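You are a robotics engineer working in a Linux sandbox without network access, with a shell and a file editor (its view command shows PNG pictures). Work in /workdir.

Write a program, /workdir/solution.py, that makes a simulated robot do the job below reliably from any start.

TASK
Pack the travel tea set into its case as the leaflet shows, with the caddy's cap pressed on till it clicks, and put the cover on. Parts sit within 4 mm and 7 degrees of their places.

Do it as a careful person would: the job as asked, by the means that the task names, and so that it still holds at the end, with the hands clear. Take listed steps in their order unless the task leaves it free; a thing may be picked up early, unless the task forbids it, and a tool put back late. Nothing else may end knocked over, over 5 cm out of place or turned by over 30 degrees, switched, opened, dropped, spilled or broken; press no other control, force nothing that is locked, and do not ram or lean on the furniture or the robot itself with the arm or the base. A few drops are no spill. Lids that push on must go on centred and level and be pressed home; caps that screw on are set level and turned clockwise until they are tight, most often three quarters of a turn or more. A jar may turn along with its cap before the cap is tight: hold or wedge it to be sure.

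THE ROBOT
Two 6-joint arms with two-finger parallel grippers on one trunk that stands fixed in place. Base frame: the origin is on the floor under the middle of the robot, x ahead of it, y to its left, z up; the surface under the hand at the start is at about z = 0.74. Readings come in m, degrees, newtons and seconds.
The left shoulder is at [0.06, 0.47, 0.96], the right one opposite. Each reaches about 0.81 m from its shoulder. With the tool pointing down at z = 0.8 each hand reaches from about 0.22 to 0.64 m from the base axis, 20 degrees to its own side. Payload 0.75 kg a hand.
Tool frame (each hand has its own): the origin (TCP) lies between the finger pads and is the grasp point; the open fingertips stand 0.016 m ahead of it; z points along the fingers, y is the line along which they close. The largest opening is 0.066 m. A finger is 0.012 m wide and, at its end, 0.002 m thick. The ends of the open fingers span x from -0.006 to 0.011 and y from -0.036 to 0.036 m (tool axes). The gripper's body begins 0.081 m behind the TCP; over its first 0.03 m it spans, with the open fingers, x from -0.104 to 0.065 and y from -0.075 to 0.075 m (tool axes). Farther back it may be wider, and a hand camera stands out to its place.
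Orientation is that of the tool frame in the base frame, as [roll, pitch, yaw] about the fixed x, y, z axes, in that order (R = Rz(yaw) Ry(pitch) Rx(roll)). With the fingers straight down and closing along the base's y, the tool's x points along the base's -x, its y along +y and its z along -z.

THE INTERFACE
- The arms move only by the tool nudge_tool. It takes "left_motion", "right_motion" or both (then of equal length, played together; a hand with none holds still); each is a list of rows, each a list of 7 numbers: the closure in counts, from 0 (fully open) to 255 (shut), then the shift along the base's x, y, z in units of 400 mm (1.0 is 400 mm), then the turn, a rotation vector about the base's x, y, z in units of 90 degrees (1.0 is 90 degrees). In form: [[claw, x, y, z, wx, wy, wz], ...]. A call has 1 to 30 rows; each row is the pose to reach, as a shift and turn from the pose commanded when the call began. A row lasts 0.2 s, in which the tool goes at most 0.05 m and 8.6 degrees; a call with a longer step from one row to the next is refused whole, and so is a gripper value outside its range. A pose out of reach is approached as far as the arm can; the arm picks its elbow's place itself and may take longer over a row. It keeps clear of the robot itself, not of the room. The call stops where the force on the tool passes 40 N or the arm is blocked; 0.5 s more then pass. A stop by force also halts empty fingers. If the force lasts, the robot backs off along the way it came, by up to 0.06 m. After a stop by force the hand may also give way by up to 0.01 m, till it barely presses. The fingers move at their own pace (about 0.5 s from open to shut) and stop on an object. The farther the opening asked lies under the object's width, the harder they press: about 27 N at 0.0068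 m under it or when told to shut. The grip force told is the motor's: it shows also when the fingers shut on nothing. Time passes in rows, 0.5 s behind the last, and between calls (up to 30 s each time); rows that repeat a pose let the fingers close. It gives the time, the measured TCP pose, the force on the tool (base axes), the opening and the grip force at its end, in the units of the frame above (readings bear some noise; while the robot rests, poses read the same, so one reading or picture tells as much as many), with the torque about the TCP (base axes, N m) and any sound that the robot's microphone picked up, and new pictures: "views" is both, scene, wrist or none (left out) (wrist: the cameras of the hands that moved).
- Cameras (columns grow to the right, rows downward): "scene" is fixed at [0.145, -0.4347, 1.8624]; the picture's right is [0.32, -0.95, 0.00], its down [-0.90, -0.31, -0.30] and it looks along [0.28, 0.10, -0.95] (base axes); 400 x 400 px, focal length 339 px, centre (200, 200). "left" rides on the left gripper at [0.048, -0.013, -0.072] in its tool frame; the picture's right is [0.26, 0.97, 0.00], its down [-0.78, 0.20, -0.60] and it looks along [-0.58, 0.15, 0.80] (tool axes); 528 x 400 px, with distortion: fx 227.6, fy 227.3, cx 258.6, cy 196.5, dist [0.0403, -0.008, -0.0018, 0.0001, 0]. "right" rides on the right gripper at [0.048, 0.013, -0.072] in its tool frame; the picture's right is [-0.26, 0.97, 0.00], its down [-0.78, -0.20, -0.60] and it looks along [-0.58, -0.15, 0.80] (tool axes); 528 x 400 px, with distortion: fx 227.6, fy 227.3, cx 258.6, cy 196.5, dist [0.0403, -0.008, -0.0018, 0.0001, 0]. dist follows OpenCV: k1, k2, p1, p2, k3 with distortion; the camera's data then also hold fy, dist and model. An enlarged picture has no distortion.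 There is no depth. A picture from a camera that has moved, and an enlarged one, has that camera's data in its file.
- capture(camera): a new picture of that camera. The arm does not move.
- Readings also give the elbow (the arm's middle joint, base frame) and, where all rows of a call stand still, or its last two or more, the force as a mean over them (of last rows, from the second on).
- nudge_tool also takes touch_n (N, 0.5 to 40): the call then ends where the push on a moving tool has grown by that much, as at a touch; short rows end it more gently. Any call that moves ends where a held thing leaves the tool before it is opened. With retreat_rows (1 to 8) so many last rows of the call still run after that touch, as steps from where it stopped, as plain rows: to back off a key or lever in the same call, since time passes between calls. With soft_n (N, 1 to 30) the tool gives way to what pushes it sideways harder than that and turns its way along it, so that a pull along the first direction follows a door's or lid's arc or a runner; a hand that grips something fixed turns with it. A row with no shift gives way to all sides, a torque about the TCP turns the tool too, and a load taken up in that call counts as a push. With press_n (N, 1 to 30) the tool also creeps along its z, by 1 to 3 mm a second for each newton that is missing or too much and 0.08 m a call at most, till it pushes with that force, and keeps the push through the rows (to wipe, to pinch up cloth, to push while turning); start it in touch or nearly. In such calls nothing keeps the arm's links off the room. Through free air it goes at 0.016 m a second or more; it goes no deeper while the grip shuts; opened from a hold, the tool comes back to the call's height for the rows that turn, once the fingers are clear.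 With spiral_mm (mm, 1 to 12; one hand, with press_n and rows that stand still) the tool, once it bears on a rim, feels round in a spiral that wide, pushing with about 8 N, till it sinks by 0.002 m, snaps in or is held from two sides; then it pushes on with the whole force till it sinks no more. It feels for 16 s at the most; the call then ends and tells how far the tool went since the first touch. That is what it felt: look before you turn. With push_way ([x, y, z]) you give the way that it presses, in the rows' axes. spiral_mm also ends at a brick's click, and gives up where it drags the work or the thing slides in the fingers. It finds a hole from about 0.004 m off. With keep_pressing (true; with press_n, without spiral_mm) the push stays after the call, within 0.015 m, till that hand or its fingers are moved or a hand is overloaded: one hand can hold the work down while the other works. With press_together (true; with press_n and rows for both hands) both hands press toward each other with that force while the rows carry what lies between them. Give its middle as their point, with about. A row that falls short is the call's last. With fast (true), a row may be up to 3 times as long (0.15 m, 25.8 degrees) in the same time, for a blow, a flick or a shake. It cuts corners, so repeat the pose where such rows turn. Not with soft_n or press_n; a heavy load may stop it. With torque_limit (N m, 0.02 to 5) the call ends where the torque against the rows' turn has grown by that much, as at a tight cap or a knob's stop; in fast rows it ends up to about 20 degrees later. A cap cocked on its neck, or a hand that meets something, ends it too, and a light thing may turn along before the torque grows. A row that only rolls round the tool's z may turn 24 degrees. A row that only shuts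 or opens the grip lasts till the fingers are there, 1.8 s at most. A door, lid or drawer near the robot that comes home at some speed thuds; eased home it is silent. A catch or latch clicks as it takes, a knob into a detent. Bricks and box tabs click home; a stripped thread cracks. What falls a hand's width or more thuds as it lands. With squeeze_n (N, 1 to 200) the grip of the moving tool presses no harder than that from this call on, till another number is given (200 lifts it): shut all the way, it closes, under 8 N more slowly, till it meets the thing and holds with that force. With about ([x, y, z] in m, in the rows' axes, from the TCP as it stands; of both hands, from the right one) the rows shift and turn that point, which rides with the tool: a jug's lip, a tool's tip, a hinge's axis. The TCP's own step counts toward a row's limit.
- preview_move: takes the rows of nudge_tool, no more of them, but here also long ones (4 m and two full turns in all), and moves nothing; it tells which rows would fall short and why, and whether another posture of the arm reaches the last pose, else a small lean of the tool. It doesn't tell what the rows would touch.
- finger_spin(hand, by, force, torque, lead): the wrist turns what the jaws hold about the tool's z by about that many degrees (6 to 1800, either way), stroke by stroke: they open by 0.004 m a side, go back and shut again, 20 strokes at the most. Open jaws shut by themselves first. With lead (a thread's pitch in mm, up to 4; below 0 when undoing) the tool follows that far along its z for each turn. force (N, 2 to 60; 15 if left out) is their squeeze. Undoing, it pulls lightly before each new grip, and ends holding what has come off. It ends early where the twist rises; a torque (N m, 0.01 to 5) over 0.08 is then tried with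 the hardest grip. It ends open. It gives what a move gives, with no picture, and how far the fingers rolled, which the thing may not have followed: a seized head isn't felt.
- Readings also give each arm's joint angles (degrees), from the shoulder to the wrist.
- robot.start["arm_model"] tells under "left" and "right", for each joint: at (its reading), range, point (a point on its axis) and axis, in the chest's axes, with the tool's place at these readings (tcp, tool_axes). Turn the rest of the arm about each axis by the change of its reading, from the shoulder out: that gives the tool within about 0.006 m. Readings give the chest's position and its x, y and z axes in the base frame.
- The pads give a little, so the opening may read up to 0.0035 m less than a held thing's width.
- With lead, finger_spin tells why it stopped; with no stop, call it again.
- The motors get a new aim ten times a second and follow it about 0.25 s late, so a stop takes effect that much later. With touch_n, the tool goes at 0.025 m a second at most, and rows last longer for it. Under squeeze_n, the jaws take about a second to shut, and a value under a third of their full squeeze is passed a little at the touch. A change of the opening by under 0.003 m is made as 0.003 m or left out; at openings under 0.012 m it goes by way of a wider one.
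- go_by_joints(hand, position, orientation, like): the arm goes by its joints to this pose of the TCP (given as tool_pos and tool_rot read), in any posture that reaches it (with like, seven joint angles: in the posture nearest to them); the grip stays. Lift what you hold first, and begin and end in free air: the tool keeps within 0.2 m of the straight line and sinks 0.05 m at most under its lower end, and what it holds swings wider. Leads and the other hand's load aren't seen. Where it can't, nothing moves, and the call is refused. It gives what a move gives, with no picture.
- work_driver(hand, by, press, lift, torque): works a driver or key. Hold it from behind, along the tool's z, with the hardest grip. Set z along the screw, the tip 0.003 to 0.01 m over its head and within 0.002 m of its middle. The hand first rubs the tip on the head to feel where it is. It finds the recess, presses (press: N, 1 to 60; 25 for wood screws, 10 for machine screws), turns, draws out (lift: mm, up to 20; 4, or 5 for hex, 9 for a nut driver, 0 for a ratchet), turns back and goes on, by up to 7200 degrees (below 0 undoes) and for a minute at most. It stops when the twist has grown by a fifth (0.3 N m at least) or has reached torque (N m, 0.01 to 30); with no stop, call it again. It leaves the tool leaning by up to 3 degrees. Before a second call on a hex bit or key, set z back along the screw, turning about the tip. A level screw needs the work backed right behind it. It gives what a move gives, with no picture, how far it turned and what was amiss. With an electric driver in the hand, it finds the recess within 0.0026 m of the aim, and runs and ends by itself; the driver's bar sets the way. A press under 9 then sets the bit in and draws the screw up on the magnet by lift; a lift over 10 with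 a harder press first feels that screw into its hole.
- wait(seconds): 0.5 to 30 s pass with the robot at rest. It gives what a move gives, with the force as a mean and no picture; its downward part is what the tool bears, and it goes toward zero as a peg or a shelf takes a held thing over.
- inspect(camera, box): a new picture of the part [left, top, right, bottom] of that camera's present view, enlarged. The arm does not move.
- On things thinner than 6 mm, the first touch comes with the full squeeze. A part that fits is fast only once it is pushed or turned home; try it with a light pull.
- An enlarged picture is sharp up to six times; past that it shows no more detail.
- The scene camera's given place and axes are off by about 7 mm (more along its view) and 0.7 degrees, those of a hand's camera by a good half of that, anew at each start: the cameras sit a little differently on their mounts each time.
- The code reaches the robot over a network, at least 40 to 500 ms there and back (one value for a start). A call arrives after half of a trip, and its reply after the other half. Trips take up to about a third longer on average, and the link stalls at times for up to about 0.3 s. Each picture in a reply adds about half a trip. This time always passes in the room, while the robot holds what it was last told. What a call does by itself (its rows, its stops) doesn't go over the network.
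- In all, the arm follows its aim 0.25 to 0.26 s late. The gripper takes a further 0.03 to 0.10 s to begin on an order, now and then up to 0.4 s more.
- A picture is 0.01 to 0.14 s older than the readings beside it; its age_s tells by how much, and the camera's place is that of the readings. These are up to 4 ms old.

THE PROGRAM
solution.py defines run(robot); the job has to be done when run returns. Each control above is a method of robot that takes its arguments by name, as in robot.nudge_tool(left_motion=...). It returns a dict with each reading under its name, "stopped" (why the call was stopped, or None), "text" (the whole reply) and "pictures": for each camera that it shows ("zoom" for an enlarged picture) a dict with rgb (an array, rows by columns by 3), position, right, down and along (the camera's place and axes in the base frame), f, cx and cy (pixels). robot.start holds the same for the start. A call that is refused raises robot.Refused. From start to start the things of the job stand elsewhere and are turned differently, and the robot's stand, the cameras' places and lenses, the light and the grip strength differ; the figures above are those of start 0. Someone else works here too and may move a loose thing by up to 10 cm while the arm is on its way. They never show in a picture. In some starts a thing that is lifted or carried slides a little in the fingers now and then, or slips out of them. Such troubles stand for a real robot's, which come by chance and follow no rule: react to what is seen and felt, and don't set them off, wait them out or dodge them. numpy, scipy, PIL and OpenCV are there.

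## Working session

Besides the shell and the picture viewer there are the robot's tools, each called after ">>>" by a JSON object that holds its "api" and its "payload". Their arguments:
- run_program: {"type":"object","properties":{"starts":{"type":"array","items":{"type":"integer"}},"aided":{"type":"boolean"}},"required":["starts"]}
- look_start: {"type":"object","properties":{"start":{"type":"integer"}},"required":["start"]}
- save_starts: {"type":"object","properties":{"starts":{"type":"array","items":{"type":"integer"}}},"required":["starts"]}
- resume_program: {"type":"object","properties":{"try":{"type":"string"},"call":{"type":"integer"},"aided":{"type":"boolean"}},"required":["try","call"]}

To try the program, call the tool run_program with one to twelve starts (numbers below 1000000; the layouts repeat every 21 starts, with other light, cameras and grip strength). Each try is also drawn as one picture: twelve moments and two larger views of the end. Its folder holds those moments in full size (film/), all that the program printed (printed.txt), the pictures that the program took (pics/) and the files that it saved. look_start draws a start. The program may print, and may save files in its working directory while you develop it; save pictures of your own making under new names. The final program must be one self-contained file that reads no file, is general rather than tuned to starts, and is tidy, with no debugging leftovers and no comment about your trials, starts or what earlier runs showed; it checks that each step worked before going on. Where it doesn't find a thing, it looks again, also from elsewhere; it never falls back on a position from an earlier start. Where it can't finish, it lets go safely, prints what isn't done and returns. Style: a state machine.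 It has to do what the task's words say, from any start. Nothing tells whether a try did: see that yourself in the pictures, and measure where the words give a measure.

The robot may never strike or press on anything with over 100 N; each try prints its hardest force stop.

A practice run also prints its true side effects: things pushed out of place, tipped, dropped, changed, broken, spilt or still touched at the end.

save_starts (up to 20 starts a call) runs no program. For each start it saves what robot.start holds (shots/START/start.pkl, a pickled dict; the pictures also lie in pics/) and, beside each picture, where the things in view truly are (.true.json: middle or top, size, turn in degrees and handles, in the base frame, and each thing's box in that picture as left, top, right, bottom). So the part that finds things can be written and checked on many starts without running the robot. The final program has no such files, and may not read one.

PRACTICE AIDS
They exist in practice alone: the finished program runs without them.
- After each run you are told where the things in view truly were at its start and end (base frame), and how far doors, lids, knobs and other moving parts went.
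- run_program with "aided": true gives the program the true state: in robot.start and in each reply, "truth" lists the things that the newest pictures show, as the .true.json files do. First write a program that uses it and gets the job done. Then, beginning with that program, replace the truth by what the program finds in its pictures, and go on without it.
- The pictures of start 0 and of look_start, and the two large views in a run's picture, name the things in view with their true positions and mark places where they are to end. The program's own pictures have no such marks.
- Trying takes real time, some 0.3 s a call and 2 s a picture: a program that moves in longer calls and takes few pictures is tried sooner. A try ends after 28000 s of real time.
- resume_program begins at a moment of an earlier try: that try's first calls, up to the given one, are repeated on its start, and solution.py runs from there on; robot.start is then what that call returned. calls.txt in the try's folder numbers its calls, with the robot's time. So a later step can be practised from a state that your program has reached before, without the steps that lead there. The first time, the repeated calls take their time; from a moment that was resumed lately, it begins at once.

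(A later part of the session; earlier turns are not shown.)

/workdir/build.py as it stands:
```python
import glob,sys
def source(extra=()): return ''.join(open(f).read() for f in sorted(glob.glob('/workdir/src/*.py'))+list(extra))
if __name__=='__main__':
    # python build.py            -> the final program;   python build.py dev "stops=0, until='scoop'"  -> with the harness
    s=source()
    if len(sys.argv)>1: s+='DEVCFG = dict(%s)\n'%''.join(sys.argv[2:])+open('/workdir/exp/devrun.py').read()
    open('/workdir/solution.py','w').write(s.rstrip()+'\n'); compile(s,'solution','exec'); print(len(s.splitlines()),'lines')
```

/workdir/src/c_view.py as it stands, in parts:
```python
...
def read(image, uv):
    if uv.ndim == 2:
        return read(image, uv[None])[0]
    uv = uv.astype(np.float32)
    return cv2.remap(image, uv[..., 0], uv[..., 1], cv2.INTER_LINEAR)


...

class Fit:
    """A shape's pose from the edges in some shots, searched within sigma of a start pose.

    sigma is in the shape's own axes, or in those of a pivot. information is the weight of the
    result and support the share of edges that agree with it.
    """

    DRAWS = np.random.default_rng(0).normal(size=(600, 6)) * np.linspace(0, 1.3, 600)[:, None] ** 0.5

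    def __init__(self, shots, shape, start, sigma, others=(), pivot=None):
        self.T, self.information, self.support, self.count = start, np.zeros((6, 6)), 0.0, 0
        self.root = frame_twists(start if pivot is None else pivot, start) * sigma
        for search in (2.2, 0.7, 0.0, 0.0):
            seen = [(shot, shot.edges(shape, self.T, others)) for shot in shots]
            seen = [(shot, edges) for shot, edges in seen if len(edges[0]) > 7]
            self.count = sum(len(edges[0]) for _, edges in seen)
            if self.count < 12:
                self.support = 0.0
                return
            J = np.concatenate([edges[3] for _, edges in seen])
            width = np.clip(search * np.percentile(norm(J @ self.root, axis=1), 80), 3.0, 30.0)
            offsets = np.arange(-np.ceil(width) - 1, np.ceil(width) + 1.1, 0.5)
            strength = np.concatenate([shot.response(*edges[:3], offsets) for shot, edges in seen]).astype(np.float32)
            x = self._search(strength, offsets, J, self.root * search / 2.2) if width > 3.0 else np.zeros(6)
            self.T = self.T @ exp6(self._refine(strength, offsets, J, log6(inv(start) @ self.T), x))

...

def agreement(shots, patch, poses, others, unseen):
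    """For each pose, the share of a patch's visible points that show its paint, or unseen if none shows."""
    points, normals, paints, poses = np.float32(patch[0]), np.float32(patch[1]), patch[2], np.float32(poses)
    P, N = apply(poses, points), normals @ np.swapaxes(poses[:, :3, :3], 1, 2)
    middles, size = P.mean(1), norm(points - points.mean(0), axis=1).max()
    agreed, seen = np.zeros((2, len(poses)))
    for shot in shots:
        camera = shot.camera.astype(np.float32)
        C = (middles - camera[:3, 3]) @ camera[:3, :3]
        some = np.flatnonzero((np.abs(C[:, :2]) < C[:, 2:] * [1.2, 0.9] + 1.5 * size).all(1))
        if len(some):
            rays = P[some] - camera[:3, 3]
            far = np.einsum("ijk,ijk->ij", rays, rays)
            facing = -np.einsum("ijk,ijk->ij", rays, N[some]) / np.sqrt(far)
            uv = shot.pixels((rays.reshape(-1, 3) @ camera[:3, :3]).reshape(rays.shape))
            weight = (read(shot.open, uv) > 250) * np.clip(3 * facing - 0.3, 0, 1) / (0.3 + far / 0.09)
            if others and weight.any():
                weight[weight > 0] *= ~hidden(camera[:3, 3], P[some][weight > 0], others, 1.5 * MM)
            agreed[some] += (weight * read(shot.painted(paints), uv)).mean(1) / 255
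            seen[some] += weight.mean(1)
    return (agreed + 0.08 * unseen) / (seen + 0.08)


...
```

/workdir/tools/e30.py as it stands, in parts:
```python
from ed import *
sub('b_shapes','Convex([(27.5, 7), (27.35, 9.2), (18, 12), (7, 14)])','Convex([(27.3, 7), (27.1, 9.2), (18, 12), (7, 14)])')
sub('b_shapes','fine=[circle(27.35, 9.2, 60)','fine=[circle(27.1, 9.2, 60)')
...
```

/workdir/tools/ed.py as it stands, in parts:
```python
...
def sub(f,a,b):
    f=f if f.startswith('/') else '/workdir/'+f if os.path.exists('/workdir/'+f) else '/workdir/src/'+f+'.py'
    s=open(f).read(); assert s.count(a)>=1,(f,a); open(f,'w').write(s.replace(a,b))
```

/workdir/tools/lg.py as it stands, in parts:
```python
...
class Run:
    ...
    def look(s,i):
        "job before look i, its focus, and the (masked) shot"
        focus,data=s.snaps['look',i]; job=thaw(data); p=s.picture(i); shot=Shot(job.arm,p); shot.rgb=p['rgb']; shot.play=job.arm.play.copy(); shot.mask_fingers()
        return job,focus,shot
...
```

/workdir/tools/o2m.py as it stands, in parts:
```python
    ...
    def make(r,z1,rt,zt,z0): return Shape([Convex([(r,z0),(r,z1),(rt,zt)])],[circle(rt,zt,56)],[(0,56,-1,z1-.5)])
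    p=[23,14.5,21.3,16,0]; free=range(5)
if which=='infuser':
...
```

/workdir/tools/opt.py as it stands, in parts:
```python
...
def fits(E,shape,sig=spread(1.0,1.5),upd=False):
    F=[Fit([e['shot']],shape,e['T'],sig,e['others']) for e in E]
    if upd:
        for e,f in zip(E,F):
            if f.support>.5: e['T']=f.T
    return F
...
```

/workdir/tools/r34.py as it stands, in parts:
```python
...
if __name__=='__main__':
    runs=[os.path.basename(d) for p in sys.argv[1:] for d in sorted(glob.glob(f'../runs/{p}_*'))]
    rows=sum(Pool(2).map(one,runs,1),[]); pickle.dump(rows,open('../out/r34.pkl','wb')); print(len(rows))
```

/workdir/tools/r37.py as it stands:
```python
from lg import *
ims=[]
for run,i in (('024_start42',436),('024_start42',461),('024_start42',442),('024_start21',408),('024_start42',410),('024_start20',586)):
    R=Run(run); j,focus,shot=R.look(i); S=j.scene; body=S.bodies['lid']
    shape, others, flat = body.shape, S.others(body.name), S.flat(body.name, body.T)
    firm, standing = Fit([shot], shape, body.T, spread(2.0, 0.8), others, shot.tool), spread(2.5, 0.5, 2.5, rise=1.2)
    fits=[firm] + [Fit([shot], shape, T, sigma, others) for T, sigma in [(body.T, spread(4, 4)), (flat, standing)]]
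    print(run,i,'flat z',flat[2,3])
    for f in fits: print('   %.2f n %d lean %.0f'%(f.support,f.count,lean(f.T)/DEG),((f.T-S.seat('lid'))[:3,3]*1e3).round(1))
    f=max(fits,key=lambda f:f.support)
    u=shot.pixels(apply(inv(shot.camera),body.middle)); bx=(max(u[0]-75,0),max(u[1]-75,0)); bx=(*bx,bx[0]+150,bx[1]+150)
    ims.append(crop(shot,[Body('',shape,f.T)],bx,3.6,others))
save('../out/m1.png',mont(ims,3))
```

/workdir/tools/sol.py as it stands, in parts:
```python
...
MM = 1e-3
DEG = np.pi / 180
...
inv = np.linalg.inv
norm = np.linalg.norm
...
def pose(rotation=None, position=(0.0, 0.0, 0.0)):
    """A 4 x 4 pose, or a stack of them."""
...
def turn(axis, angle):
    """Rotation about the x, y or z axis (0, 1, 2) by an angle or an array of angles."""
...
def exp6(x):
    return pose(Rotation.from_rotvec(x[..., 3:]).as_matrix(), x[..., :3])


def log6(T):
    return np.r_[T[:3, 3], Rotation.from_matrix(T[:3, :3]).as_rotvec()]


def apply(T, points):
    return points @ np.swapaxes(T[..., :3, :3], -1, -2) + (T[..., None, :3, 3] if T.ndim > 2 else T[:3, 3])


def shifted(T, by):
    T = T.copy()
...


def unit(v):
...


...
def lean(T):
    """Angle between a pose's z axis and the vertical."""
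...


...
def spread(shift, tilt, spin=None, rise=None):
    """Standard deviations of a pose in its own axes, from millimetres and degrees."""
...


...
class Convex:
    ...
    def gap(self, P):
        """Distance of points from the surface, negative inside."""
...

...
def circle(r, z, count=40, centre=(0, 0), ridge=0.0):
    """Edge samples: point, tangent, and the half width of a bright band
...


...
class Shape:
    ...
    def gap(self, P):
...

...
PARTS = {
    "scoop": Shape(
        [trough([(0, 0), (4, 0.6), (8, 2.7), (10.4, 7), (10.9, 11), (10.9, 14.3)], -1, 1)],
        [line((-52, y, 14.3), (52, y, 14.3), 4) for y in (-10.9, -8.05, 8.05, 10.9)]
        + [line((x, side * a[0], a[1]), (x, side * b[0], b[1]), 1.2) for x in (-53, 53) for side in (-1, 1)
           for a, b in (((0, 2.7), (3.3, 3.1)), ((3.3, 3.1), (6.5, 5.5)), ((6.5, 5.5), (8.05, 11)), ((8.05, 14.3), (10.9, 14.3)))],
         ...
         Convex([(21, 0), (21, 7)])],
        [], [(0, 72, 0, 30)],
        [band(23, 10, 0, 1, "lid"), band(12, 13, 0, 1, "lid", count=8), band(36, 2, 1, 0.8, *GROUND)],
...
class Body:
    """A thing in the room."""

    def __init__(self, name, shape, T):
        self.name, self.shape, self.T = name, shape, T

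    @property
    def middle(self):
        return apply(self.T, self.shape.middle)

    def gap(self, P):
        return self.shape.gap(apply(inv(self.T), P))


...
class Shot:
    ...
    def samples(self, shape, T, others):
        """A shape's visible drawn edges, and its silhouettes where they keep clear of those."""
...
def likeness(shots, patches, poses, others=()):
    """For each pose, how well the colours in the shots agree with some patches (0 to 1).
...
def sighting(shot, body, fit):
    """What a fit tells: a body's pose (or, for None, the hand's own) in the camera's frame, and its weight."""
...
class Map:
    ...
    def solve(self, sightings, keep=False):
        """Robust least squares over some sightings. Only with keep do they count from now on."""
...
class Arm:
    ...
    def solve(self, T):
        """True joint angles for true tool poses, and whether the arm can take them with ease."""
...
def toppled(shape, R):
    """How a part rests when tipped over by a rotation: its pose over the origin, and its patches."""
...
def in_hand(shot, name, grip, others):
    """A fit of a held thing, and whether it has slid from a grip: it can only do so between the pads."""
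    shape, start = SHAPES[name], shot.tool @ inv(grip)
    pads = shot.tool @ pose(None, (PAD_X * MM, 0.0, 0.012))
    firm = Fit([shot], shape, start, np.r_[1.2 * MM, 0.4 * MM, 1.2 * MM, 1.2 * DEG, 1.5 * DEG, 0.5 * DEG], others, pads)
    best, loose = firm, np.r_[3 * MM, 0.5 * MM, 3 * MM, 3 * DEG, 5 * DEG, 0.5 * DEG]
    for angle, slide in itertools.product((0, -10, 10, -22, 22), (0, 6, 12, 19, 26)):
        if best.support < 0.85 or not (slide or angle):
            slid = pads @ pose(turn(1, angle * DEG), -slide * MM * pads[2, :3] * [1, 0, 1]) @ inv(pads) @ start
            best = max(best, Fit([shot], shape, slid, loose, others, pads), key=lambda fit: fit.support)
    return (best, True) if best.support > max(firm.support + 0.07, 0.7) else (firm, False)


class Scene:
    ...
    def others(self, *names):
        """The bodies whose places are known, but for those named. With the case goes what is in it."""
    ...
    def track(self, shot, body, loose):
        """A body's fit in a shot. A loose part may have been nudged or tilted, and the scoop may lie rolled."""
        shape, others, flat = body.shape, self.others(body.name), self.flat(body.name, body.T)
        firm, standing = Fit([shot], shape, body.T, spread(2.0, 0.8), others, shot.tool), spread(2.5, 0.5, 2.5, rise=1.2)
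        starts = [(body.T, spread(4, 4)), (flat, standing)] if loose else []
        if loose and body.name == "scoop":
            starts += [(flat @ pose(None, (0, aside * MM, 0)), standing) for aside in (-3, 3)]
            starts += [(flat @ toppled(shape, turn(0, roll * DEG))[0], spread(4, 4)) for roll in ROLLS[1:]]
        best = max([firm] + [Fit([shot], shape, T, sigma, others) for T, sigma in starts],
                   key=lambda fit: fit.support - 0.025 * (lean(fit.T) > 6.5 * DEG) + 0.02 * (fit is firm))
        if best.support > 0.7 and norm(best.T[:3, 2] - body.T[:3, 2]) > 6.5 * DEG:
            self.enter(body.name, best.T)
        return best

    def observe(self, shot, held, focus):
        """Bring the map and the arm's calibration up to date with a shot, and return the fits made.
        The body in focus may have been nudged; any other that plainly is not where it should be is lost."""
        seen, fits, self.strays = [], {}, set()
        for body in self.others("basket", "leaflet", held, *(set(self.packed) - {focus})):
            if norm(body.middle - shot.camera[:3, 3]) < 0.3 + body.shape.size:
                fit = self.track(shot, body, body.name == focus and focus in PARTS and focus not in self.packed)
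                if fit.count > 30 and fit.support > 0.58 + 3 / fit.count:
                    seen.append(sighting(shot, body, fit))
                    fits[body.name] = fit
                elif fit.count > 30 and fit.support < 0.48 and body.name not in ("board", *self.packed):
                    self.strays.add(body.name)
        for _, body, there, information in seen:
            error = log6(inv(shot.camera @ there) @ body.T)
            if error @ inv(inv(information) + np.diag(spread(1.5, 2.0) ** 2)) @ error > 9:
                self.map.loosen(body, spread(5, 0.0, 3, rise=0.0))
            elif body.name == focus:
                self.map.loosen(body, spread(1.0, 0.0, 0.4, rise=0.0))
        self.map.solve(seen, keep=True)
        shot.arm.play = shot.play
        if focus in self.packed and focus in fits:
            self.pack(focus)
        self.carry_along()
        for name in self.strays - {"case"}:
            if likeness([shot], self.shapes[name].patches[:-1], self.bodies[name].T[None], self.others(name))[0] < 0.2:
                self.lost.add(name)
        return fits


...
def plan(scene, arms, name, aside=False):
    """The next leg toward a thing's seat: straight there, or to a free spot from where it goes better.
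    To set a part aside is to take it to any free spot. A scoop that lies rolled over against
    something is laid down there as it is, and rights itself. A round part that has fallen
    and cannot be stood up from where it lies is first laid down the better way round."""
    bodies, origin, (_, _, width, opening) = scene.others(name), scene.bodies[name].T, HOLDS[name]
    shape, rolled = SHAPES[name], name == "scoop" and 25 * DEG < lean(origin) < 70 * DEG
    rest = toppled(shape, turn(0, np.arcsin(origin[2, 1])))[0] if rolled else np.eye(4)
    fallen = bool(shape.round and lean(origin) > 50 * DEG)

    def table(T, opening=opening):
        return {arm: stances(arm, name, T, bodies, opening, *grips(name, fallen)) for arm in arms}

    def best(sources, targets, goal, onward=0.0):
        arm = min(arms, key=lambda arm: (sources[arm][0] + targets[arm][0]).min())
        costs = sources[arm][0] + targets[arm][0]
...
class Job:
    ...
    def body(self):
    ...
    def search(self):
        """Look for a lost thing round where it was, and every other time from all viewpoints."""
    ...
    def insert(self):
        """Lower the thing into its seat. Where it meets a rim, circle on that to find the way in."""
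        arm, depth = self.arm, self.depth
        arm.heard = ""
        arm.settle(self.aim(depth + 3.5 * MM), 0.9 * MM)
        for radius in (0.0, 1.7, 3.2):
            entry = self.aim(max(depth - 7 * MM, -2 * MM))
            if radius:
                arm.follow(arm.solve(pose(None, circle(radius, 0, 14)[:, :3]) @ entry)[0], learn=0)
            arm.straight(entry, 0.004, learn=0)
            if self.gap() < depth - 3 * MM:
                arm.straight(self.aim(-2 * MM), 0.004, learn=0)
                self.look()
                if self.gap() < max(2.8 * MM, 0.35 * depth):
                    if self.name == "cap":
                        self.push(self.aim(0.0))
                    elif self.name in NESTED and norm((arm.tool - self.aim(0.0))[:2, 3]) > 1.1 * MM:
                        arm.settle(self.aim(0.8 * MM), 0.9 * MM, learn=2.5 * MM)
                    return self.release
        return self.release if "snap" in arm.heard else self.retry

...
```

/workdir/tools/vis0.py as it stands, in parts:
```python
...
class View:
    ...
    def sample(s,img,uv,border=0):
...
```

View /workdir/out/m1.png

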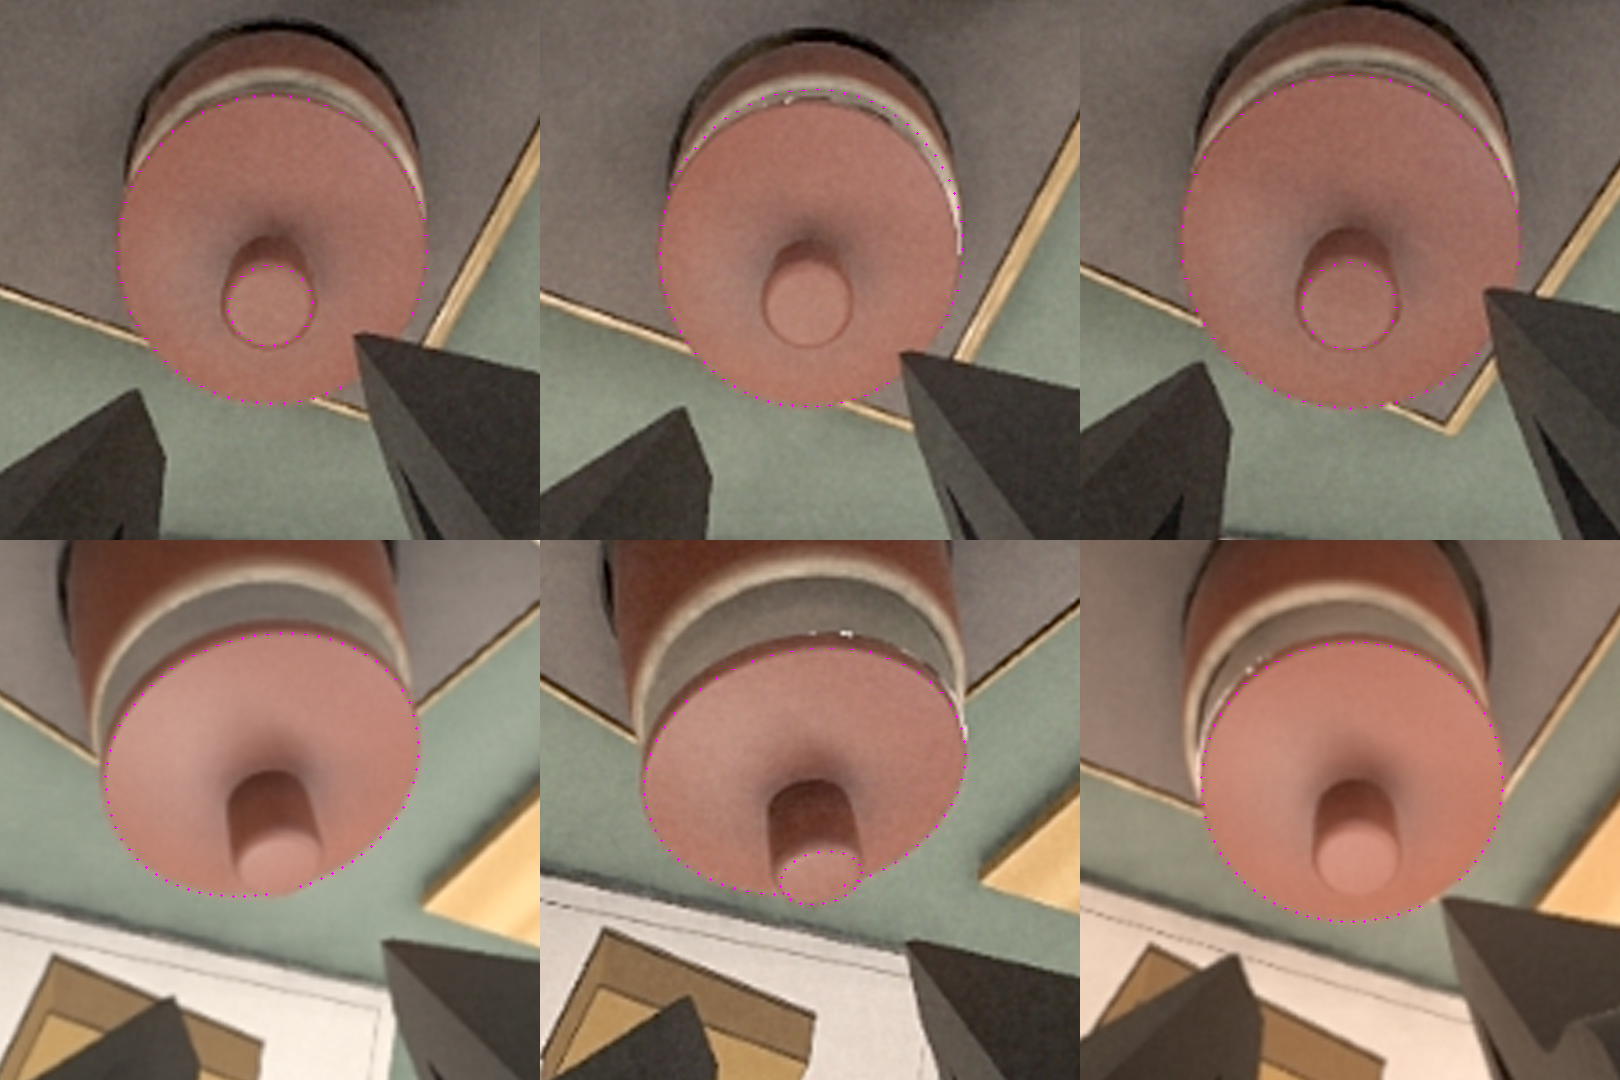

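```bash
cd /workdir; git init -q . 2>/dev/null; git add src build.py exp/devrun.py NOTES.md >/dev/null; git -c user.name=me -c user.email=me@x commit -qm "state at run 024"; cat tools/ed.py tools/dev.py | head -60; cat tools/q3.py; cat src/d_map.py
```

```text
import os
def sub(f,a,b):
    f=f if f.startswith('/') else '/workdir/'+f if os.path.exists('/workdir/'+f) else '/workdir/src/'+f+'.py'
    s=open(f).read(); assert s.count(a)>=1,(f,a); open(f,'w').write(s.replace(a,b))
import sys,pickle,glob,time; sys.path[:0]=['/workdir','/workdir/tools']
import build
open('/workdir/tools/sol.py','w').write(build.source())
from sol import *
import sol
from mont import mont,save
np.set_printoptions(suppress=True,linewidth=170,precision=2)
def loadlog(run): return pickle.load(open(sorted(glob.glob(f'/workdir/runs/{run}*/log.pkl'))[0],'rb'))
def dots(v,pts,im=None,col=(255,0,255),S=2):
    if im is None: im=cv2.resize(v.rgb,None,fx=S,fy=S,interpolation=cv2.INTER_CUBIC)
    for u in pts: cv2.circle(im,tuple(int(x) for x in np.round((u+.5)*S-.5)),1,col,-1)
    return im
def logs(): return sorted(glob.glob('/workdir/runs/010*')+glob.glob('/workdir/runs/015*'))
def survey(d):
    log=pickle.load(open(d+'/log.pkl','rb'))
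    class R: start=log[0]['out']
    arms={h:Arm(R,h) for h in HANDS}; shots=[]; tr={}
    for e in log:
        for t in e['out'].get('truth') or []:
            tr.setdefault((t['name'],tuple(np.round(t['centre'],2))),t)
        if e['name']=='nudge_tool':
            for a in arms.values(): a.reply=e['out']
        if e['name']=='capture' and e['args']['camera'] in HANDS:
            h=e['args']['camera']; shots.append(Shot(arms[h],e["out"]["pictures"][h])); shots[-1].rgb=e["out"]["pictures"][h]["rgb"]
    return arms,shots,list(tr.values())
def draw(s,bodies,S=1.5,im=None,col=(255,0,255)):
    if im is None: im=cv2.resize(s.rgb,None,fx=S,fy=S,interpolation=cv2.INTER_CUBIC)
    for b in bodies:
        e=s.edges(b.shape,b.T,[o for o in bodies if o is not b])[0] if len(b.shape.edges) or b.shape.outlines else np.concatenate([s.pixels(apply(inv(s.camera)@b.T,p[0])) for p in b.shape.patches])
        for u in e: cv2.circle(im,tuple(int(x) for x in np.round((u+.5)*S-.5)),int(S>2.5 or len(b.shape.edges)+len(b.shape.outlines)==0),col,-1)
    return im
NAMES={'fitted tea case':'case','clay brewing pot':'pot','sharing pitcher':'pitcher','sealed travel caddy':'caddy','steel infuser':'infuser','clay pot lid':'lid','bamboo tea scoop':'scoop','bamboo case cover':'cover','travel caddy cap':'cap','tea ware board':'board','bamboo washing basket':'basket','travel tea set leaflet':'leaflet'}
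def shape_of(n): return PARTS.get(n) or dict(case=CASE,cover=COVER,board=BOARD,basket=BASKET,leaflet=LEAFLET)[n]
def tbodies(tr):
    out={}; cups=['green cup','blue cup','white cup','black cup']
    for t in tr:
        n=NAMES.get(t['name']) or (cups.pop(0) if t['name']=='tasting cup' and cups else None)
        if not n or n in out: continue
        b=Body(n,shape_of(n),pose(turn(2,(t['yaw']+(90 if n in('basket','leaflet') else 0))*DEG),np.array(t['centre'])-[0,0,t['size'][2]/2])); b.tilt=t['tilt']; b.centre=np.array(t['centre']); b.half=t['size'][2]/2
        if b.tilt==0: b.T[2,3]=t['foot_top_z'][0]
        out[n]=b
    return out
def fit_fingers(M,s):
    f=max((Fit([s],s.fingers,s.camera@inv(m),spread(6,.45)) for m in (s.arm.mount,s.arm.given_mount)),key=lambda f:f.support)
    if f.support>.75: f.information=f.information*.2; M.add(s,None,f); M.solve(2)
    return f.support
def calibrated(d):
    arms,shots,tr=survey(d); B=tbodies(tr); A,P,T=pickle.load(open('/workdir/out/tcal.pkl','rb'))[d]
    for h in HANDS: arms[h].offset,arms[h].mount,arms[h].base=A[h]
    for s,p in zip(shots,P): s.play=p; s.mask_fingers()
    for n,b in B.items(): b.T=T[n]
    return arms,shots,B
from d1 import *
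from lg import Run
def rsurvey(run):
    R=Run(run)
    class Rb: start=R.log[0]['out']
    arms={h:Arm(Rb,h) for h in HANDS}; shots=[]; tr={}
    for i,e in enumerate(R.log):
        if e['tag'] not in('survey',''): break
        for t in e['out'].get('truth') or []: tr.setdefault((t['name'],tuple(np.round(t['centre'],2))),t)
        if e['name']=='nudge_tool':
            for a in arms.values(): a.reply=e['out']
        if e['name']=='capture':
            p=R.picture(i); shots.append(Shot(arms[e['args']['camera']],p)); shots[-1].rgb=p['rgb']
    return arms,shots,list(tr.values())
def one(run):
    arms,shots,tr=rsurvey(run); B=tbodies(tr); t0=time.time(); S=Scene(list(arms.values())); S.survey(shots)
    return run+' %.0fs '%(time.time()-t0)+report(S,B)+' LOST %s'%S.lost
if __name__=='__main__':
    for o in Pool(2).imap(one,sys.argv[1:]): print(o,flush=True)
# ---------------------------------------------------------------- the map and the arms' calibration

JOINT_DOUBT = np.array([1.5, 0.7, 0.7, 3.5, 2.0, 2.0]) * DEG
MOUNT_DOUBT = spread(3.5, 0.45, rise=6.0)
BASE_DOUBT = np.array([5 * MM, 3 * MM, 2.5 * MM, 0.25 * DEG, 0.25 * DEG, 0.25 * DEG])
PLAY_DOUBT = np.array([0.05, 0.07, 0.08, 0.15, 0.15, 0.15]) * DEG
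MODEL_DOUBT = spread(0.25, 0.15)


def sighting(shot, body, fit):
    """What a fit tells: a body's pose (or, for None, the hand's own) in the camera's frame, and its weight."""
    information = inv(inv(fit.information + 1e-3 * np.eye(6)) + np.diag(MODEL_DOUBT ** 2))
    return shot, body, inv(shot.camera) @ fit.T, information


class Map:
    """A filter over the arms' joint offsets, camera mounts and bases, and the bodies' poses.
    Each of these is a key (owner, attribute) with six numbers of doubt."""

    def __init__(self, arms):
        self.mean, self.doubt = {}, np.zeros((0, 0))
        for arm in arms:
            for part, sigma in (("offset", JOINT_DOUBT), ("mount", MOUNT_DOUBT), ("base", BASE_DOUBT)):
                self.assume(arm, sigma, part)

    def assume(self, owner, sigma, part="T"):
        """Forget what was known of a key, and take its present value to be right within sigma."""
        self.mean[owner, part] = getattr(owner, part)
        self.doubt = np.pad(self.doubt, (0, 6 * len(self.mean) - len(self.doubt)))
        slot = 6 * list(self.mean).index((owner, part)) + np.arange(6)
        self.doubt[slot], self.doubt[:, slot] = 0.0, 0.0
        self.doubt[slot, slot] = sigma ** 2

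    def loosen(self, body, sigma):
        """Allow for a body having moved by about sigma."""
        slot = 6 * list(self.mean).index((body, "T")) + np.arange(6)
        self.doubt[slot, slot] += sigma ** 2

    def solve(self, sightings, keep=False):
        """Robust least squares over some sightings. Only with keep do they count from now on."""
        shots = list(dict.fromkeys(entry[0] for entry in sightings))
        mean = {**self.mean, **{(shot, "play"): np.zeros(6) for shot in shots}}
        slot = {key: 6 * i + np.arange(6) for i, key in enumerate(mean)}
        prior = block_diag(inv(self.doubt), *[np.diag(PLAY_DOUBT ** -2.0)] * len(shots))
        for _ in range(3):
            strayed = [log6(inv(value) @ getattr(*key)) if value.ndim == 2 else getattr(*key) - value
                       for key, value in mean.items()]
            H, g = prior.copy(), prior @ np.concatenate(strayed)
            chains = {shot: chain(shot.arm.base, shot.q + shot.arm.offset + shot.play) for shot in shots}
            for shot, body, seen, information in sightings:
                arm, (tool, axes, points) = shot.arm, chains[shot]
                camera, T = tool @ arm.mount, tool if body is None else body.T
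                J = {(arm, "mount"): -frame_twists(camera, T)}
                if body is not None:
                    J[arm, "offset"] = J[shot, "play"] = -twists(axes, points, T)
                    J[arm, "base"], J[body, "T"] = -frame_twists(arm.base, T), np.eye(6)
                index, J = np.concatenate([slot[key] for key in J]), np.hstack(list(J.values()))
                error = log6(inv(camera @ seen) @ T)
                weight = information / np.sqrt(1 + error @ information @ error / 12)
                H[np.ix_(index, index)] += J.T @ weight @ J
                g[index] += J.T @ weight @ error
            for key, step in zip(mean, -np.linalg.solve(H, g).reshape(-1, 6)):
                value = getattr(*key)
                setattr(*key, value @ exp6(step) if value.ndim == 2 else value + step)
        if keep:
            self.mean = {key: getattr(*key) for key in self.mean}
            self.doubt = inv(H)[:len(self.doubt), :len(self.doubt)]

bash: git: command not found
bash: git: command not found
```

```bash
cd /workdir; cp -r src src_024; cd tools; cat > e1.py <<'E'
from ed import *
s=open('/workdir/src/c_view.py').read()
a=s.index('            x = self._search(strength'); b=s.index('def agreement')
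new='''            starts = self._search(strength, offsets, J, self.root * search / 2.2) if width > 3.0 else []
            results = self._refine(strength, offsets, J, log6(inv(start) @ self.T), [np.zeros(6), *starts])
            _, x, self.information, self.support = max(results, key=lambda result: result[0])
            self.T = self.T @ exp6(x)

    def _search(self, strength, offsets, J, root):
        """A few small pose changes that lay many samples on edges, by random search."""
        slopes, every, centres = 2 * (J @ root).T, np.arange(len(J)), np.zeros((1, 6))
        for scale in (1.0, 0.45, 0.2):
            merit = cv2.GaussianBlur(strength / (strength + 0.15), (0, 1), sigmaX=max(1.0, 0.33 * offsets[-1] * scale))
            trials = (centres + scale * self.DRAWS[:len(self.DRAWS) // len(centres) * len(centres)].reshape(-1, len(centres), 6)).reshape(-1, 6)
            moves = trials @ slopes
            index = np.clip(np.round(moves - 2 * offsets[0]).astype(int), 0, len(offsets) - 1)
            score, chosen = merit[every, index].mean(1) - 0.001 * (trials ** 2).sum(1), []
            for _ in range(self.STARTS):
                chosen.append(score.argmax())
                score[np.abs(moves - moves[chosen[-1]]).mean(1) < self.APART * offsets[-1] * scale ** 0.5] = -np.inf
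            centres = trials[chosen]
        return centres @ root.T

    def _refine(self, strength, offsets, J, strayed, starts):
        """Robust least squares on the nearest strong edge of each sample. For each start it gives
        the result's merit, the pose change, its information and its support."""
        a, b, c = strength[:, :-2], strength[:, 1:-1], strength[:, 2:]
        peak = np.where((b >= a) & (b > c) & (b > 0.04) & (a > 0) & (c > 0), b / (b + 0.15), 0.0)
        place = offsets[1:-1] + 0.25 * np.clip((a - c) / np.minimum(a - 2 * b + c, -1e-6), -1, 1)
        stiffness, every = inv(self.root @ self.root.T), np.arange(len(J))
        blur = np.hypot(0.9, 0.3 * MM * norm(J[:, :3], axis=1))[:, None]
        place, J = place / blur, J / blur
        for x in starts:
            for tolerance in np.geomspace(max(1.5, offsets[-1] / self.TOL), 1.2, 5):
                miss = place - (J @ x)[:, None]
                best = (peak ** 2 * np.exp(-0.5 * (miss / (1.5 * tolerance)) ** 2)).argmax(1)
                miss, found = miss[every, best], peak[every, best]
                weight = min(1.0, 60 / len(J)) / 0.5 ** 2 * found / (1 + (miss / tolerance) ** 2) ** 2
                information = J.T @ (J * weight[:, None])
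                x = x + np.linalg.solve(information + stiffness, J.T @ (weight * miss) - stiffness @ (strayed + x))
            support = float(np.mean(np.minimum(found / 0.4, 1) * np.exp(-0.5 * miss ** 2)))
            yield support - self.PRIOR * (strayed + x) @ stiffness @ (strayed + x), x, information, support


'''
s=s[:a]+new+s[b:]
s=s.replace("    DRAWS = np.random","    STARTS, APART, TOL, PRIOR = 4, 0.4, 5, 0.002\n    DRAWS = np.random")
open('/workdir/src/c_view.py','w').write(s)
E
python e1.py; cat > r38.py <<'E'
from lg import *
from multiprocessing import Pool
src=open('/workdir/src_024/c_view.py').read(); ns=dict(vars(sol)); exec(src[src.index('class Fit'):src.index('def agreement')],ns); Old=ns['Fit']
def variant(**k): return type('V',(Fit,),k)
V={'old':Old,'new':Fit,'apart.25':variant(APART=.25),'apart.7':variant(APART=.7),'tol10':variant(TOL=10),'6':variant(STARTS=6),'tol10_6':variant(STARTS=6,TOL=10),'2':variant(STARTS=2)}
def one(run):
    R=Run(run); out=[]; rng=np.random.default_rng(1)
    for k in list(R.snaps):
        if k[0]!='look': continue
        i=k[1]; focus=R.snaps[k][0]
        if not focus or (focus not in('scoop','lid') and rng.random()>.22) or rng.random()>.6: continue
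        j,focus,shot=R.look(i); S=j.scene
        if focus in S.lost: continue
        b=S.bodies[focus]; o=S.others(focus); sig=spread(4,4) if rng.random()<.5 else spread(2.5,.5,2.5,rise=1.2)
        ref=max((Fit([shot],b.shape,b.T@exp6(rng.normal(size=6)*spread(2,1)*(n>0)),spread(2,1.5),o) for n in range(4)),key=lambda f:f.support)
        if ref.support<.72 or ref.count<40: continue
        T=ref.T@exp6(rng.normal(size=6)*sig*.8); far=shifted(ref.T,unit(rng.normal(size=3)*[1,1,0])*.03)
        row={}
        for n,F in V.items():
            t=time.process_time(); f=F([shot],b.shape,T,sig,o); t=time.process_time()-t
            row[n]=(f.support-ref.support,norm(apply(f.T,b.shape.middle)-apply(ref.T,b.shape.middle))/MM,t,F([shot],b.shape,far,sig,o).support if n in('old','new','tol10') else 0)
        out.append((run,i,focus,row))
    return out
if __name__=='__main__':
    runs=[os.path.basename(d) for p in sys.argv[1:] for d in sorted(glob.glob(f'../runs/{p}_*'))]
    rows=sum(Pool(2).map(one,runs,1),[]); pickle.dump(rows,open('../out/r38.pkl','wb')); print(len(rows))
    for n in V:
        A=np.array([r[3][n] for r in rows]); N=np.array([r[2] for r in rows])
        print('%-9s bad %.3f off %.3f ms %.0f false'%(n,(A[:,0]<-.05).mean(),(A[:,1]>2.5).mean(),A[:,2].mean()*1e3),np.percentile(A[:,3],[50,90,98]),{str(m):round(float((A[N==m,0]<-.05).mean()),2) for m in('scoop','lid','case','cap','infuser','caddy')})
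E
time OMP_NUM_THREADS=1 python r38.py 024
```

```text
228
old       bad 0.079 off 0.110 ms 39 false [0.3  0.52 0.7 ] {'scoop': 0.05, 'lid': 0.25, 'case': 0.08, 'cap': 0.0, 'infuser': 0.0, 'caddy': 0.09}
new       bad 0.035 off 0.044 ms 47 false [0.31 0.56 0.67] {'scoop': 0.0, 'lid': 0.11, 'case': 0.05, 'cap': 0.0, 'infuser': 0.0, 'caddy': 0.09}
apart.25  bad 0.026 off 0.048 ms 47 false [0. 0. 0.] {'scoop': 0.0, 'lid': 0.08, 'case': 0.05, 'cap': 0.0, 'infuser': 0.0, 'caddy': 0.0}
apart.7   bad 0.035 off 0.044 ms 47 false [0. 0. 0.] {'scoop': 0.0, 'lid': 0.08, 'case': 0.06, 'cap': 0.0, 'infuser': 0.0, 'caddy': 0.09}
tol10     bad 0.031 off 0.044 ms 47 false [0.3  0.56 0.67] {'scoop': 0.0, 'lid': 0.08, 'case': 0.06, 'cap': 0.0, 'infuser': 0.0, 'caddy': 0.0}
6         bad 0.031 off 0.039 ms 51 false [0. 0. 0.] {'scoop': 0.0, 'lid': 0.14, 'case': 0.03, 'cap': 0.0, 'infuser': 0.0, 'caddy': 0.0}
tol10_6   bad 0.026 off 0.031 ms 51 false [0. 0. 0.] {'scoop': 0.0, 'lid': 0.11, 'case': 0.03, 'cap': 0.0, 'infuser': 0.0, 'caddy': 0.0}
2         bad 0.044 off 0.057 ms 43 false [0. 0. 0.] {'scoop': 0.02, 'lid': 0.08, 'case': 0.06, 'cap': 0.08, 'infuser': 0.0, 'caddy': 0.09}
real	1m28.648s
user	2m48.174s
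sys	0m0.801s
```

```bash
cd /workdir/tools; cat > e2.py <<'E'
from ed import *
sub('c_view',"    STARTS, APART, TOL, PRIOR = 4, 0.4, 5, 0.002\n","")
sub('c_view',"range(self.STARTS)","range(5)")
sub('c_view',"self.APART * offsets","0.3 * offsets")
sub('c_view',"/ self.TOL)","/ 8)")
sub('c_view',"self.PRIOR * (","0.002 * (")
sub('c_view',"(centres + scale * self.DRAWS[:len(self.DRAWS) // len(centres) * len(centres)].reshape(-1, len(centres), 6)).reshape(-1, 6)","np.resize(centres, self.DRAWS.shape) + scale * self.DRAWS")
sub('b_shapes',"        [], [(0, 72, 0, 30)],","        [circle(27.1, 9.2, 60)], [(0, 72, 0, 30)],")
E
python e2.py; python r36.py; python r37.py
```

```text
024_start14 45 flat z 0.748 [0.333, 0.2, 0.755]
   0.92 n 148 roll -0 low 8.7 [334.1 196.5 756. ]
   0.89 n 148 roll -1 low 7.8 [333.8 199.1 757.3]
   0.92 n 148 roll 0 low 8.5 [334.1 196.5 755.9]
   0.92 n 148 roll -0 low 8.6 [334.1 196.5 755.9]
   0.69 n 148 roll 0 low 8.3 [337.3 196.1 755.6]
   0.75 n 143 roll -25 low 3.0 [332.9 196.3 753.4]
   0.88 n 148 roll 12 low 9.1 [335.4 196.6 756.5]
   0.78 n 177 roll -45 low 6.5 [332.  199.1 758. ]
   0.78 n 143 roll 36 low 6.5 [336.7 196.6 755.8]
024_start14 51 flat z 0.748 [0.333, 0.2, 0.755]
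   0.90 n 148 roll -0 low 8.1 [332.7 196.7 755.5]
   0.90 n 148 roll -0 low 7.4 [332.7 196.7 755.1]
   0.90 n 148 roll -0 low 8.2 [332.7 196.7 755.5]
   0.90 n 148 roll -0 low 8.2 [332.7 196.7 755.5]
   0.68 n 148 roll 0 low 7.7 [336.  196.4 754.9]
   0.75 n 143 roll -25 low 1.6 [331.6 196.4 752.3]
   0.82 n 138 roll 31 low -0.1 [335.1 196.3 751.5]
   0.76 n 176 roll -45 low 5.6 [330.8 196.6 755.5]
   0.81 n 142 roll 34 low 4.3 [335.2 196.7 754.2]
024_start16 69 flat z 0.748 [0.385, 0.013, 0.757]
   0.66 n 148 roll 0 low 9.8 [386.6   9.3 757.4]
   0.69 n 148 roll 6 low 9.6 [386.6  10.  757.2]
   0.66 n 148 roll 0 low 9.6 [386.7   9.5 757. ]
   0.66 n 148 roll 0 low 9.6 [386.7   9.4 757. ]
   0.51 n 148 roll 0 low 10.1 [386.7  12.1 757.4]
   0.58 n 170 roll -21 low 9.8 [386.6  11.4 757.5]
   0.69 n 148 roll 19 low 9.1 [386.7  11.5 756.9]
   0.62 n 176 roll -47 low 13.3 [383.8   9.6 762.3]
   0.71 n 145 roll 40 low 4.5 [387.   13.1 754.8]
023_start4 47 flat z 0.748 [0.347, 0.194, 0.755]
   0.88 n 148 roll -0 low 8.2 [346.3 195.6 755.7]
   0.63 n 148 roll -1 low 7.9 [349.1 194.3 755.5]
   0.63 n 148 roll 0 low 8.3 [349.2 194.4 755.5]
   0.88 n 148 roll -0 low 8.3 [346.3 195.6 755.8]
   0.64 n 148 roll 0 low 8.4 [349.2 194.4 755.6]
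   0.70 n 151 roll -26 low 6.6 [345.  196.9 755.8]
   0.84 n 148 roll 11 low 7.5 [347.5 195.4 755.5]
   0.70 n 177 roll -41 low 7.1 [344.9 199.3 757.9]
   0.68 n 164 roll 50 low -2.9 [354.7 191.  750.8]
024_start16 79 flat z 0.748 [0.385, 0.013, 0.757]
   0.84 n 177 roll 38 low 1.6 [385.7  13.  753.1]
   0.86 n 176 roll 39 low 4.4 [385.6  13.  754.5]
   0.67 n 148 roll -0 low 7.0 [385.5  10.7 754.7]
   0.67 n 148 roll -0 low 7.0 [385.5  10.7 754.8]
   0.67 n 148 roll 0 low 6.9 [385.5  10.7 754.7]
   0.72 n 143 roll -23 low 7.3 [385.5   4.8 756.4]
   0.73 n 148 roll 16 low 3.6 [385.7  12.4 753.1]
   0.69 n 120 roll -32 low -5.1 [383.7  18.3 745.1]
   0.82 n 176 roll 50 low 8.7 [385.2  12.8 758.3]
024_start14 54 flat z 0.748 [0.333, 0.2, 0.755]
   0.75 n 174 roll -42 low 5.5 [331.9 197.3 755.1]
   0.79 n 177 roll -40 low 7.0 [332.3 197.2 755.6]
   0.95 n 148 roll -0 low 7.9 [331.8 197.3 755.1]
   0.95 n 148 roll -0 low 7.9 [331.8 197.3 755.1]
   0.95 n 148 roll -0 low 7.9 [331.8 197.3 755.1]
   0.92 n 148 roll -10 low 8.3 [330.7 197.2 756.1]
   0.93 n 148 roll 8 low 8.3 [332.8 197.3 756.5]
   0.79 n 177 roll -40 low 7.2 [332.3 197.2 755.9]
   0.72 n 175 roll 47 low -0.1 [340.  198.1 749.3]
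024_start42 436 flat z 0.7996307570719746
   0.86 n 74 lean 1 [ 1.1 -0.2 -0.9]
   0.87 n 74 lean 1 [ 1.3 -0.2 -1.1]
   0.86 n 74 lean 1 [ 1.  -0.2 -0.7]
024_start42 461 flat z 0.799643314376453
   0.83 n 56 lean 0 [ 1.3 -0.8  0.1]
   0.73 n 76 lean 13 [-1.3 -1.5  4.1]
   0.86 n 56 lean 0 [ 1.4 -0.8 -0.2]
024_start42 442 flat z 0.7996341705217085
   0.82 n 75 lean 1 [ 1.  -0.2 -0.5]
   0.84 n 75 lean 2 [ 1.3 -0.1 -0.8]
   0.82 n 75 lean 1 [ 0.9 -0.2 -0.3]
024_start21 408 flat z 0.7993777420898965
   0.93 n 60 lean 0 [ 1.8  0.1 -0.4]
   0.92 n 60 lean 0 [ 1.7  0.1 -0.4]
   0.92 n 60 lean 0 [ 1.8  0.1 -0.4]
024_start42 410 flat z 0.7996105117192945
   0.87 n 78 lean 1 [ 2.8  0.8 -0.8]
   0.88 n 78 lean 1 [ 3.2  1.  -1.2]
   0.87 n 77 lean 0 [ 2.7  0.6 -0.7]
024_start20 586 flat z 0.7994169695772758
   0.93 n 58 lean 0 [ 2.1  2.  -0.1]
   0.93 n 58 lean 1 [ 2.   2.  -0.1]
   0.92 n 58 lean 0 [ 2.   1.9 -0.1]
```

```bash
cd /workdir/tools; cat > e3.py <<'E'
from ed import *
sub('c_view','''    def _search(self,''','''    @property
    def merit(self):
        """The support, marked down where it rests on few samples."""
        return self.support * self.count / (self.count + 12)

    def _search(self,''')
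sub('f_find','''            best = max(best, Fit([shot], shape, slid, loose, others, pads), key=lambda fit: fit.support)
    return (best, True) if best.support > max(firm.support + 0.07, 0.7) else (firm, False)''',
'''            fit = Fit([shot], shape, slid, loose, others, pads)
            if fit.merit > best.merit and shape.gap((inv(fit.T) @ pads)[:3, 3]) < MM:
                best = fit
    return (best, True) if best.merit > firm.merit + 0.06 and best.support > 0.7 else (firm, False)''')
sub('f_find','key=lambda fit: fit.support - 0.025 * (lean(fit.T) > 6.5 * DEG) + 0.02 * (fit is firm))','key=lambda fit: fit.merit - 0.03 * (lean(fit.T) > 6.5 * DEG) + 0.02 * (fit is firm))')
sub('f_find','''    def observe(self, shot, held, focus):''','''    def shown(self, shot, name, T):
        """How well a thing's own colours show at a pose."""
        shape = self.shapes[name]
        patches = toppled(shape, T[:3, :3])[1] if shape.round and lean(T) > 35 * DEG else shape.patches
        return likeness([shot], patches[:-1], T[None], self.others(name))[0]

    def observe(self, shot, held, focus):''')
sub('f_find','''                if fit.count > 30 and fit.support > 0.58 + 3 / fit.count:
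                    seen.append(sighting(shot, body, fit))
                    fits[body.name] = fit
                elif fit.count > 30 and fit.support < 0.48 and body.name not in ("board", *self.packed):
                    self.strays.add(body.name)''','''                if fit.count <= 30:
                    continue
                if fit.support < 0.5 or (fit.support < 0.8 and body.name in PARTS and self.shown(shot, body.name, fit.T) < 0.17):
                    self.strays.add(body.name)
                elif fit.support > 0.58 + 3 / fit.count:
                    seen.append(sighting(shot, body, fit))
                    fits[body.name] = fit''')
sub('f_find','''        for name in self.strays - {"case"}:
            if likeness([shot], self.shapes[name].patches[:-1], self.bodies[name].T[None], self.others(name))[0] < 0.2:''','''        for name in self.strays.difference(("case", "board"), self.packed):
            if self.shown(shot, name, self.bodies[name].T) < 0.2:''')
sub('g_plan','turn(0, np.arcsin(origin[2, 1])))[0] if rolled','turn(0, np.arcsin(origin[2, 1]) / 2))[0] if rolled')
sub('g_plan','''A scoop that lies rolled over against
    something is laid down there as it is, and rights itself.''','''A scoop that lies rolled over
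    is laid down there half righted, and rolls the rest of the way.''')
sub('h_job','if self.gap() < max(2.8 * MM, 0.35 * depth):','if -8 * MM < self.gap() < max(2.8 * MM, 0.35 * depth):')
E
python e3.py; cd ../runs;  awk '/== caddy right/{c++} c==1' 024_start1/trace.txt | head -48 | cut -c1-200
```

```text
== caddy right cost 0.0 tilt 0/0 seat t=696 cpu=95 wall=879
   look 409: 4 seen | caddy 0.85 [-0.   1.  -0.3] tilt 0/0 
   look 411: 4 seen | caddy 0.85 [-0.4  1.2 -0.3] tilt 0/0 
415 carry caddy w=43.7 f=[1.  2.6 4.8]
   look 417: 4 seen  | held 0.93 [1.8 4.5 4.7] tilt 24/0 grip [-1.2 -1.   4.5 -4.8 23.8  0.9]
419 line_up caddy w=43.7 f=[-9.5 -3.6  1.2]
   look 420: 3 seen | case 0.83 [ 0.4  1.1 -0.5] tilt 0/0 yaw 0.3 | held 0.82 [ 4.  -2.5  3.1] tilt 1/24 grip [-0.5  0.2  0.8  0.6 -0.4  0. ]
   look 422: 2 seen | case 0.89 [ 0.5  1.2 -0.5] tilt 0/0 yaw 0.2 | held 0.89 [ 4.  -2.1  2.4] tilt 1/24 grip [-0.1  0.2  0.6  0.1  0.4 -0. ]
   look 424: 2 seen | case 0.88 [ 0.3  1.2 -0.5] tilt 0/0 yaw 0.2 | held 0.79 [ 4.  -2.4  2.2] tilt 0/24 grip [-0.1 -0.1  0.3 -0.1  0.   0. ]
424 insert caddy w=43.7 f=[-15.4  -3.6   1. ]
      425 miss [ 0.4  0.7 -1.1] f [17.4  5.6 -4.6] gap 18.4
      426 miss [ 0.1  0.5 -1.1] f [16.5  4.7 -3.9] gap 18.4
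      427 miss [1.6 0.1 8.5] f [1.  0.7 8.9] gap 17.7
      429 miss [ 2.5 -0.9  8. ] f [9.6 0.3 9.6] gap 17.3
      431 miss [ 3.3 -2.4  7.6] f [8.  0.3 9.3] gap 16.9
431 retry caddy w=43.7 f=[8.  0.3 9.3]
431 carry caddy w=43.7 f=[8.  0.3 9.3]
   look 433: 3 seen  | held 0.92 [ 4.2 -2.8  3.3] tilt 1/24 grip [-0.1  0.1  0.6  0.1  0.2 -0. ]
434 line_up caddy w=43.7 f=[-14.4  -4.8  -1.1]
   look 435: 3 seen | case 0.84 [ 0.7  1.  -0.4] tilt 0/0 yaw 0.3 | held 0.87 [ 4.5 -2.9  2.6] tilt 0/25 grip [-0.2  0.2  0.6  0.2  0.   0. ]
   look 437: 2 seen | case 0.90 [ 0.5  1.4 -0.4] tilt 0/0 yaw 0.2 | held 0.87 [ 3.8 -2.1  2.1] tilt 0/24 grip [-0.1  0.1  0.6  0.1  0.2 -0. ]
   look 439: 2 seen | case 0.89 [ 0.7  1.5 -0.4] tilt 0/0 yaw 0.2 | held 0.84 [ 5.  -2.   1.8] tilt 0/24 grip [ 0.  -0.1 -0.1 -0.1 -0.1  0. ]
439 insert caddy w=43.7 f=[2.8 1.2 3.1]
      440 miss [ 0.2 -0.3  0.8] f [11.2  4.  -4. ] gap 20.4
      441 miss [ 1.3 -0.2  8.4] f [-4.1 -2.3  9.9] gap 17.6
      443 miss [ 2.4 -1.5  7.6] f [ 9.3 -0.3 10.6] gap 16.9
      445 miss [ 3.  -2.7  7.2] f [ 0.2 -2.4  9.9] gap 16.6
445 retry caddy w=43.7 f=[ 0.2 -2.4  9.9]
445 carry caddy w=43.7 f=[ 0.2 -2.4  9.9]
   look 447: 3 seen  | held 0.88 [ 4.3 -2.   2.9] tilt 1/25 grip [-0.1  0.2  0.6  0.2  0.   0. ]
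448 line_up caddy w=43.7 f=[-13.5  -4.6  -0.8]
   look 449: 3 seen | case 0.84 [ 0.9  1.3 -0.3] tilt 0/0 yaw 0.3 | held 0.93 [ 4.8 -2.   2.5] tilt 0/25 grip [-0.1  0.1  0.6  0.2  0.1  0. ]
   look 451: 2 seen | case 0.90 [ 0.8  1.4 -0.3] tilt 0/0 yaw 0.3 | held 0.86 [ 4.3 -2.5  3. ] tilt 0/24 grip [-0.1  0.1  0.6  0.1  0.  -0. ]
   look 453: 2 seen | case 0.88 [ 0.8  1.7 -0.3] tilt 0/0 yaw 0.2 | held 0.88 [ 4.5 -1.5  1.9] tilt 1/24 grip [ 0.2 -0.2 -0.2 -0.2 -0.1 -0. ]
453 insert caddy w=43.7 f=[2.2 0.5 3. ]
      454 miss [-0.5  0.4 -0.6] f [15.3  4.9 -4.9] gap 18.9
      455 miss [1.4 0.4 8.3] f [-8.9 -3.3 10.5] gap 17.6
      457 miss [ 2.5 -1.2  7.7] f [ 9.8 -0.6 11.4] gap 16.9
      459 miss [ 3.3 -2.8  7.4] f [13.9  2.3  1.5] gap 16.6
459 retry caddy w=43.7 f=[13.9  2.3  1.5]
459 carry caddy w=43.7 f=[13.9  2.3  1.5]
   look 461: 3 seen  | held 0.91 [ 5.  -2.4  3.2] tilt 1/25 grip [-0.2  0.3  0.7  0.3  0.2  0. ]
462 line_up caddy w=43.7 f=[ 0.8 -1.1  1. ]
   look 463: 3 seen  | held 0.89 [6.  1.  2.8] tilt 1/25 grip [ 0.1  0.3 -0.4  0.3 -0.  -0. ]
   look 465: 2 seen  | held 0.89 [5.7 0.3 2.3] tilt 0/25 grip [ 0.2  0.3 -0.4  0.2  0.3 -0. ]
465 set_down caddy w=43.7 f=[-0.5 -0.5  3. ]
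      466 miss [2.2 1.2 3.1] f [1.7 2.5 2.5] gap 9.3
      467 miss [2.5 2.1 9.5] f [ 4.9  3.3 10.2] gap 8.3
```

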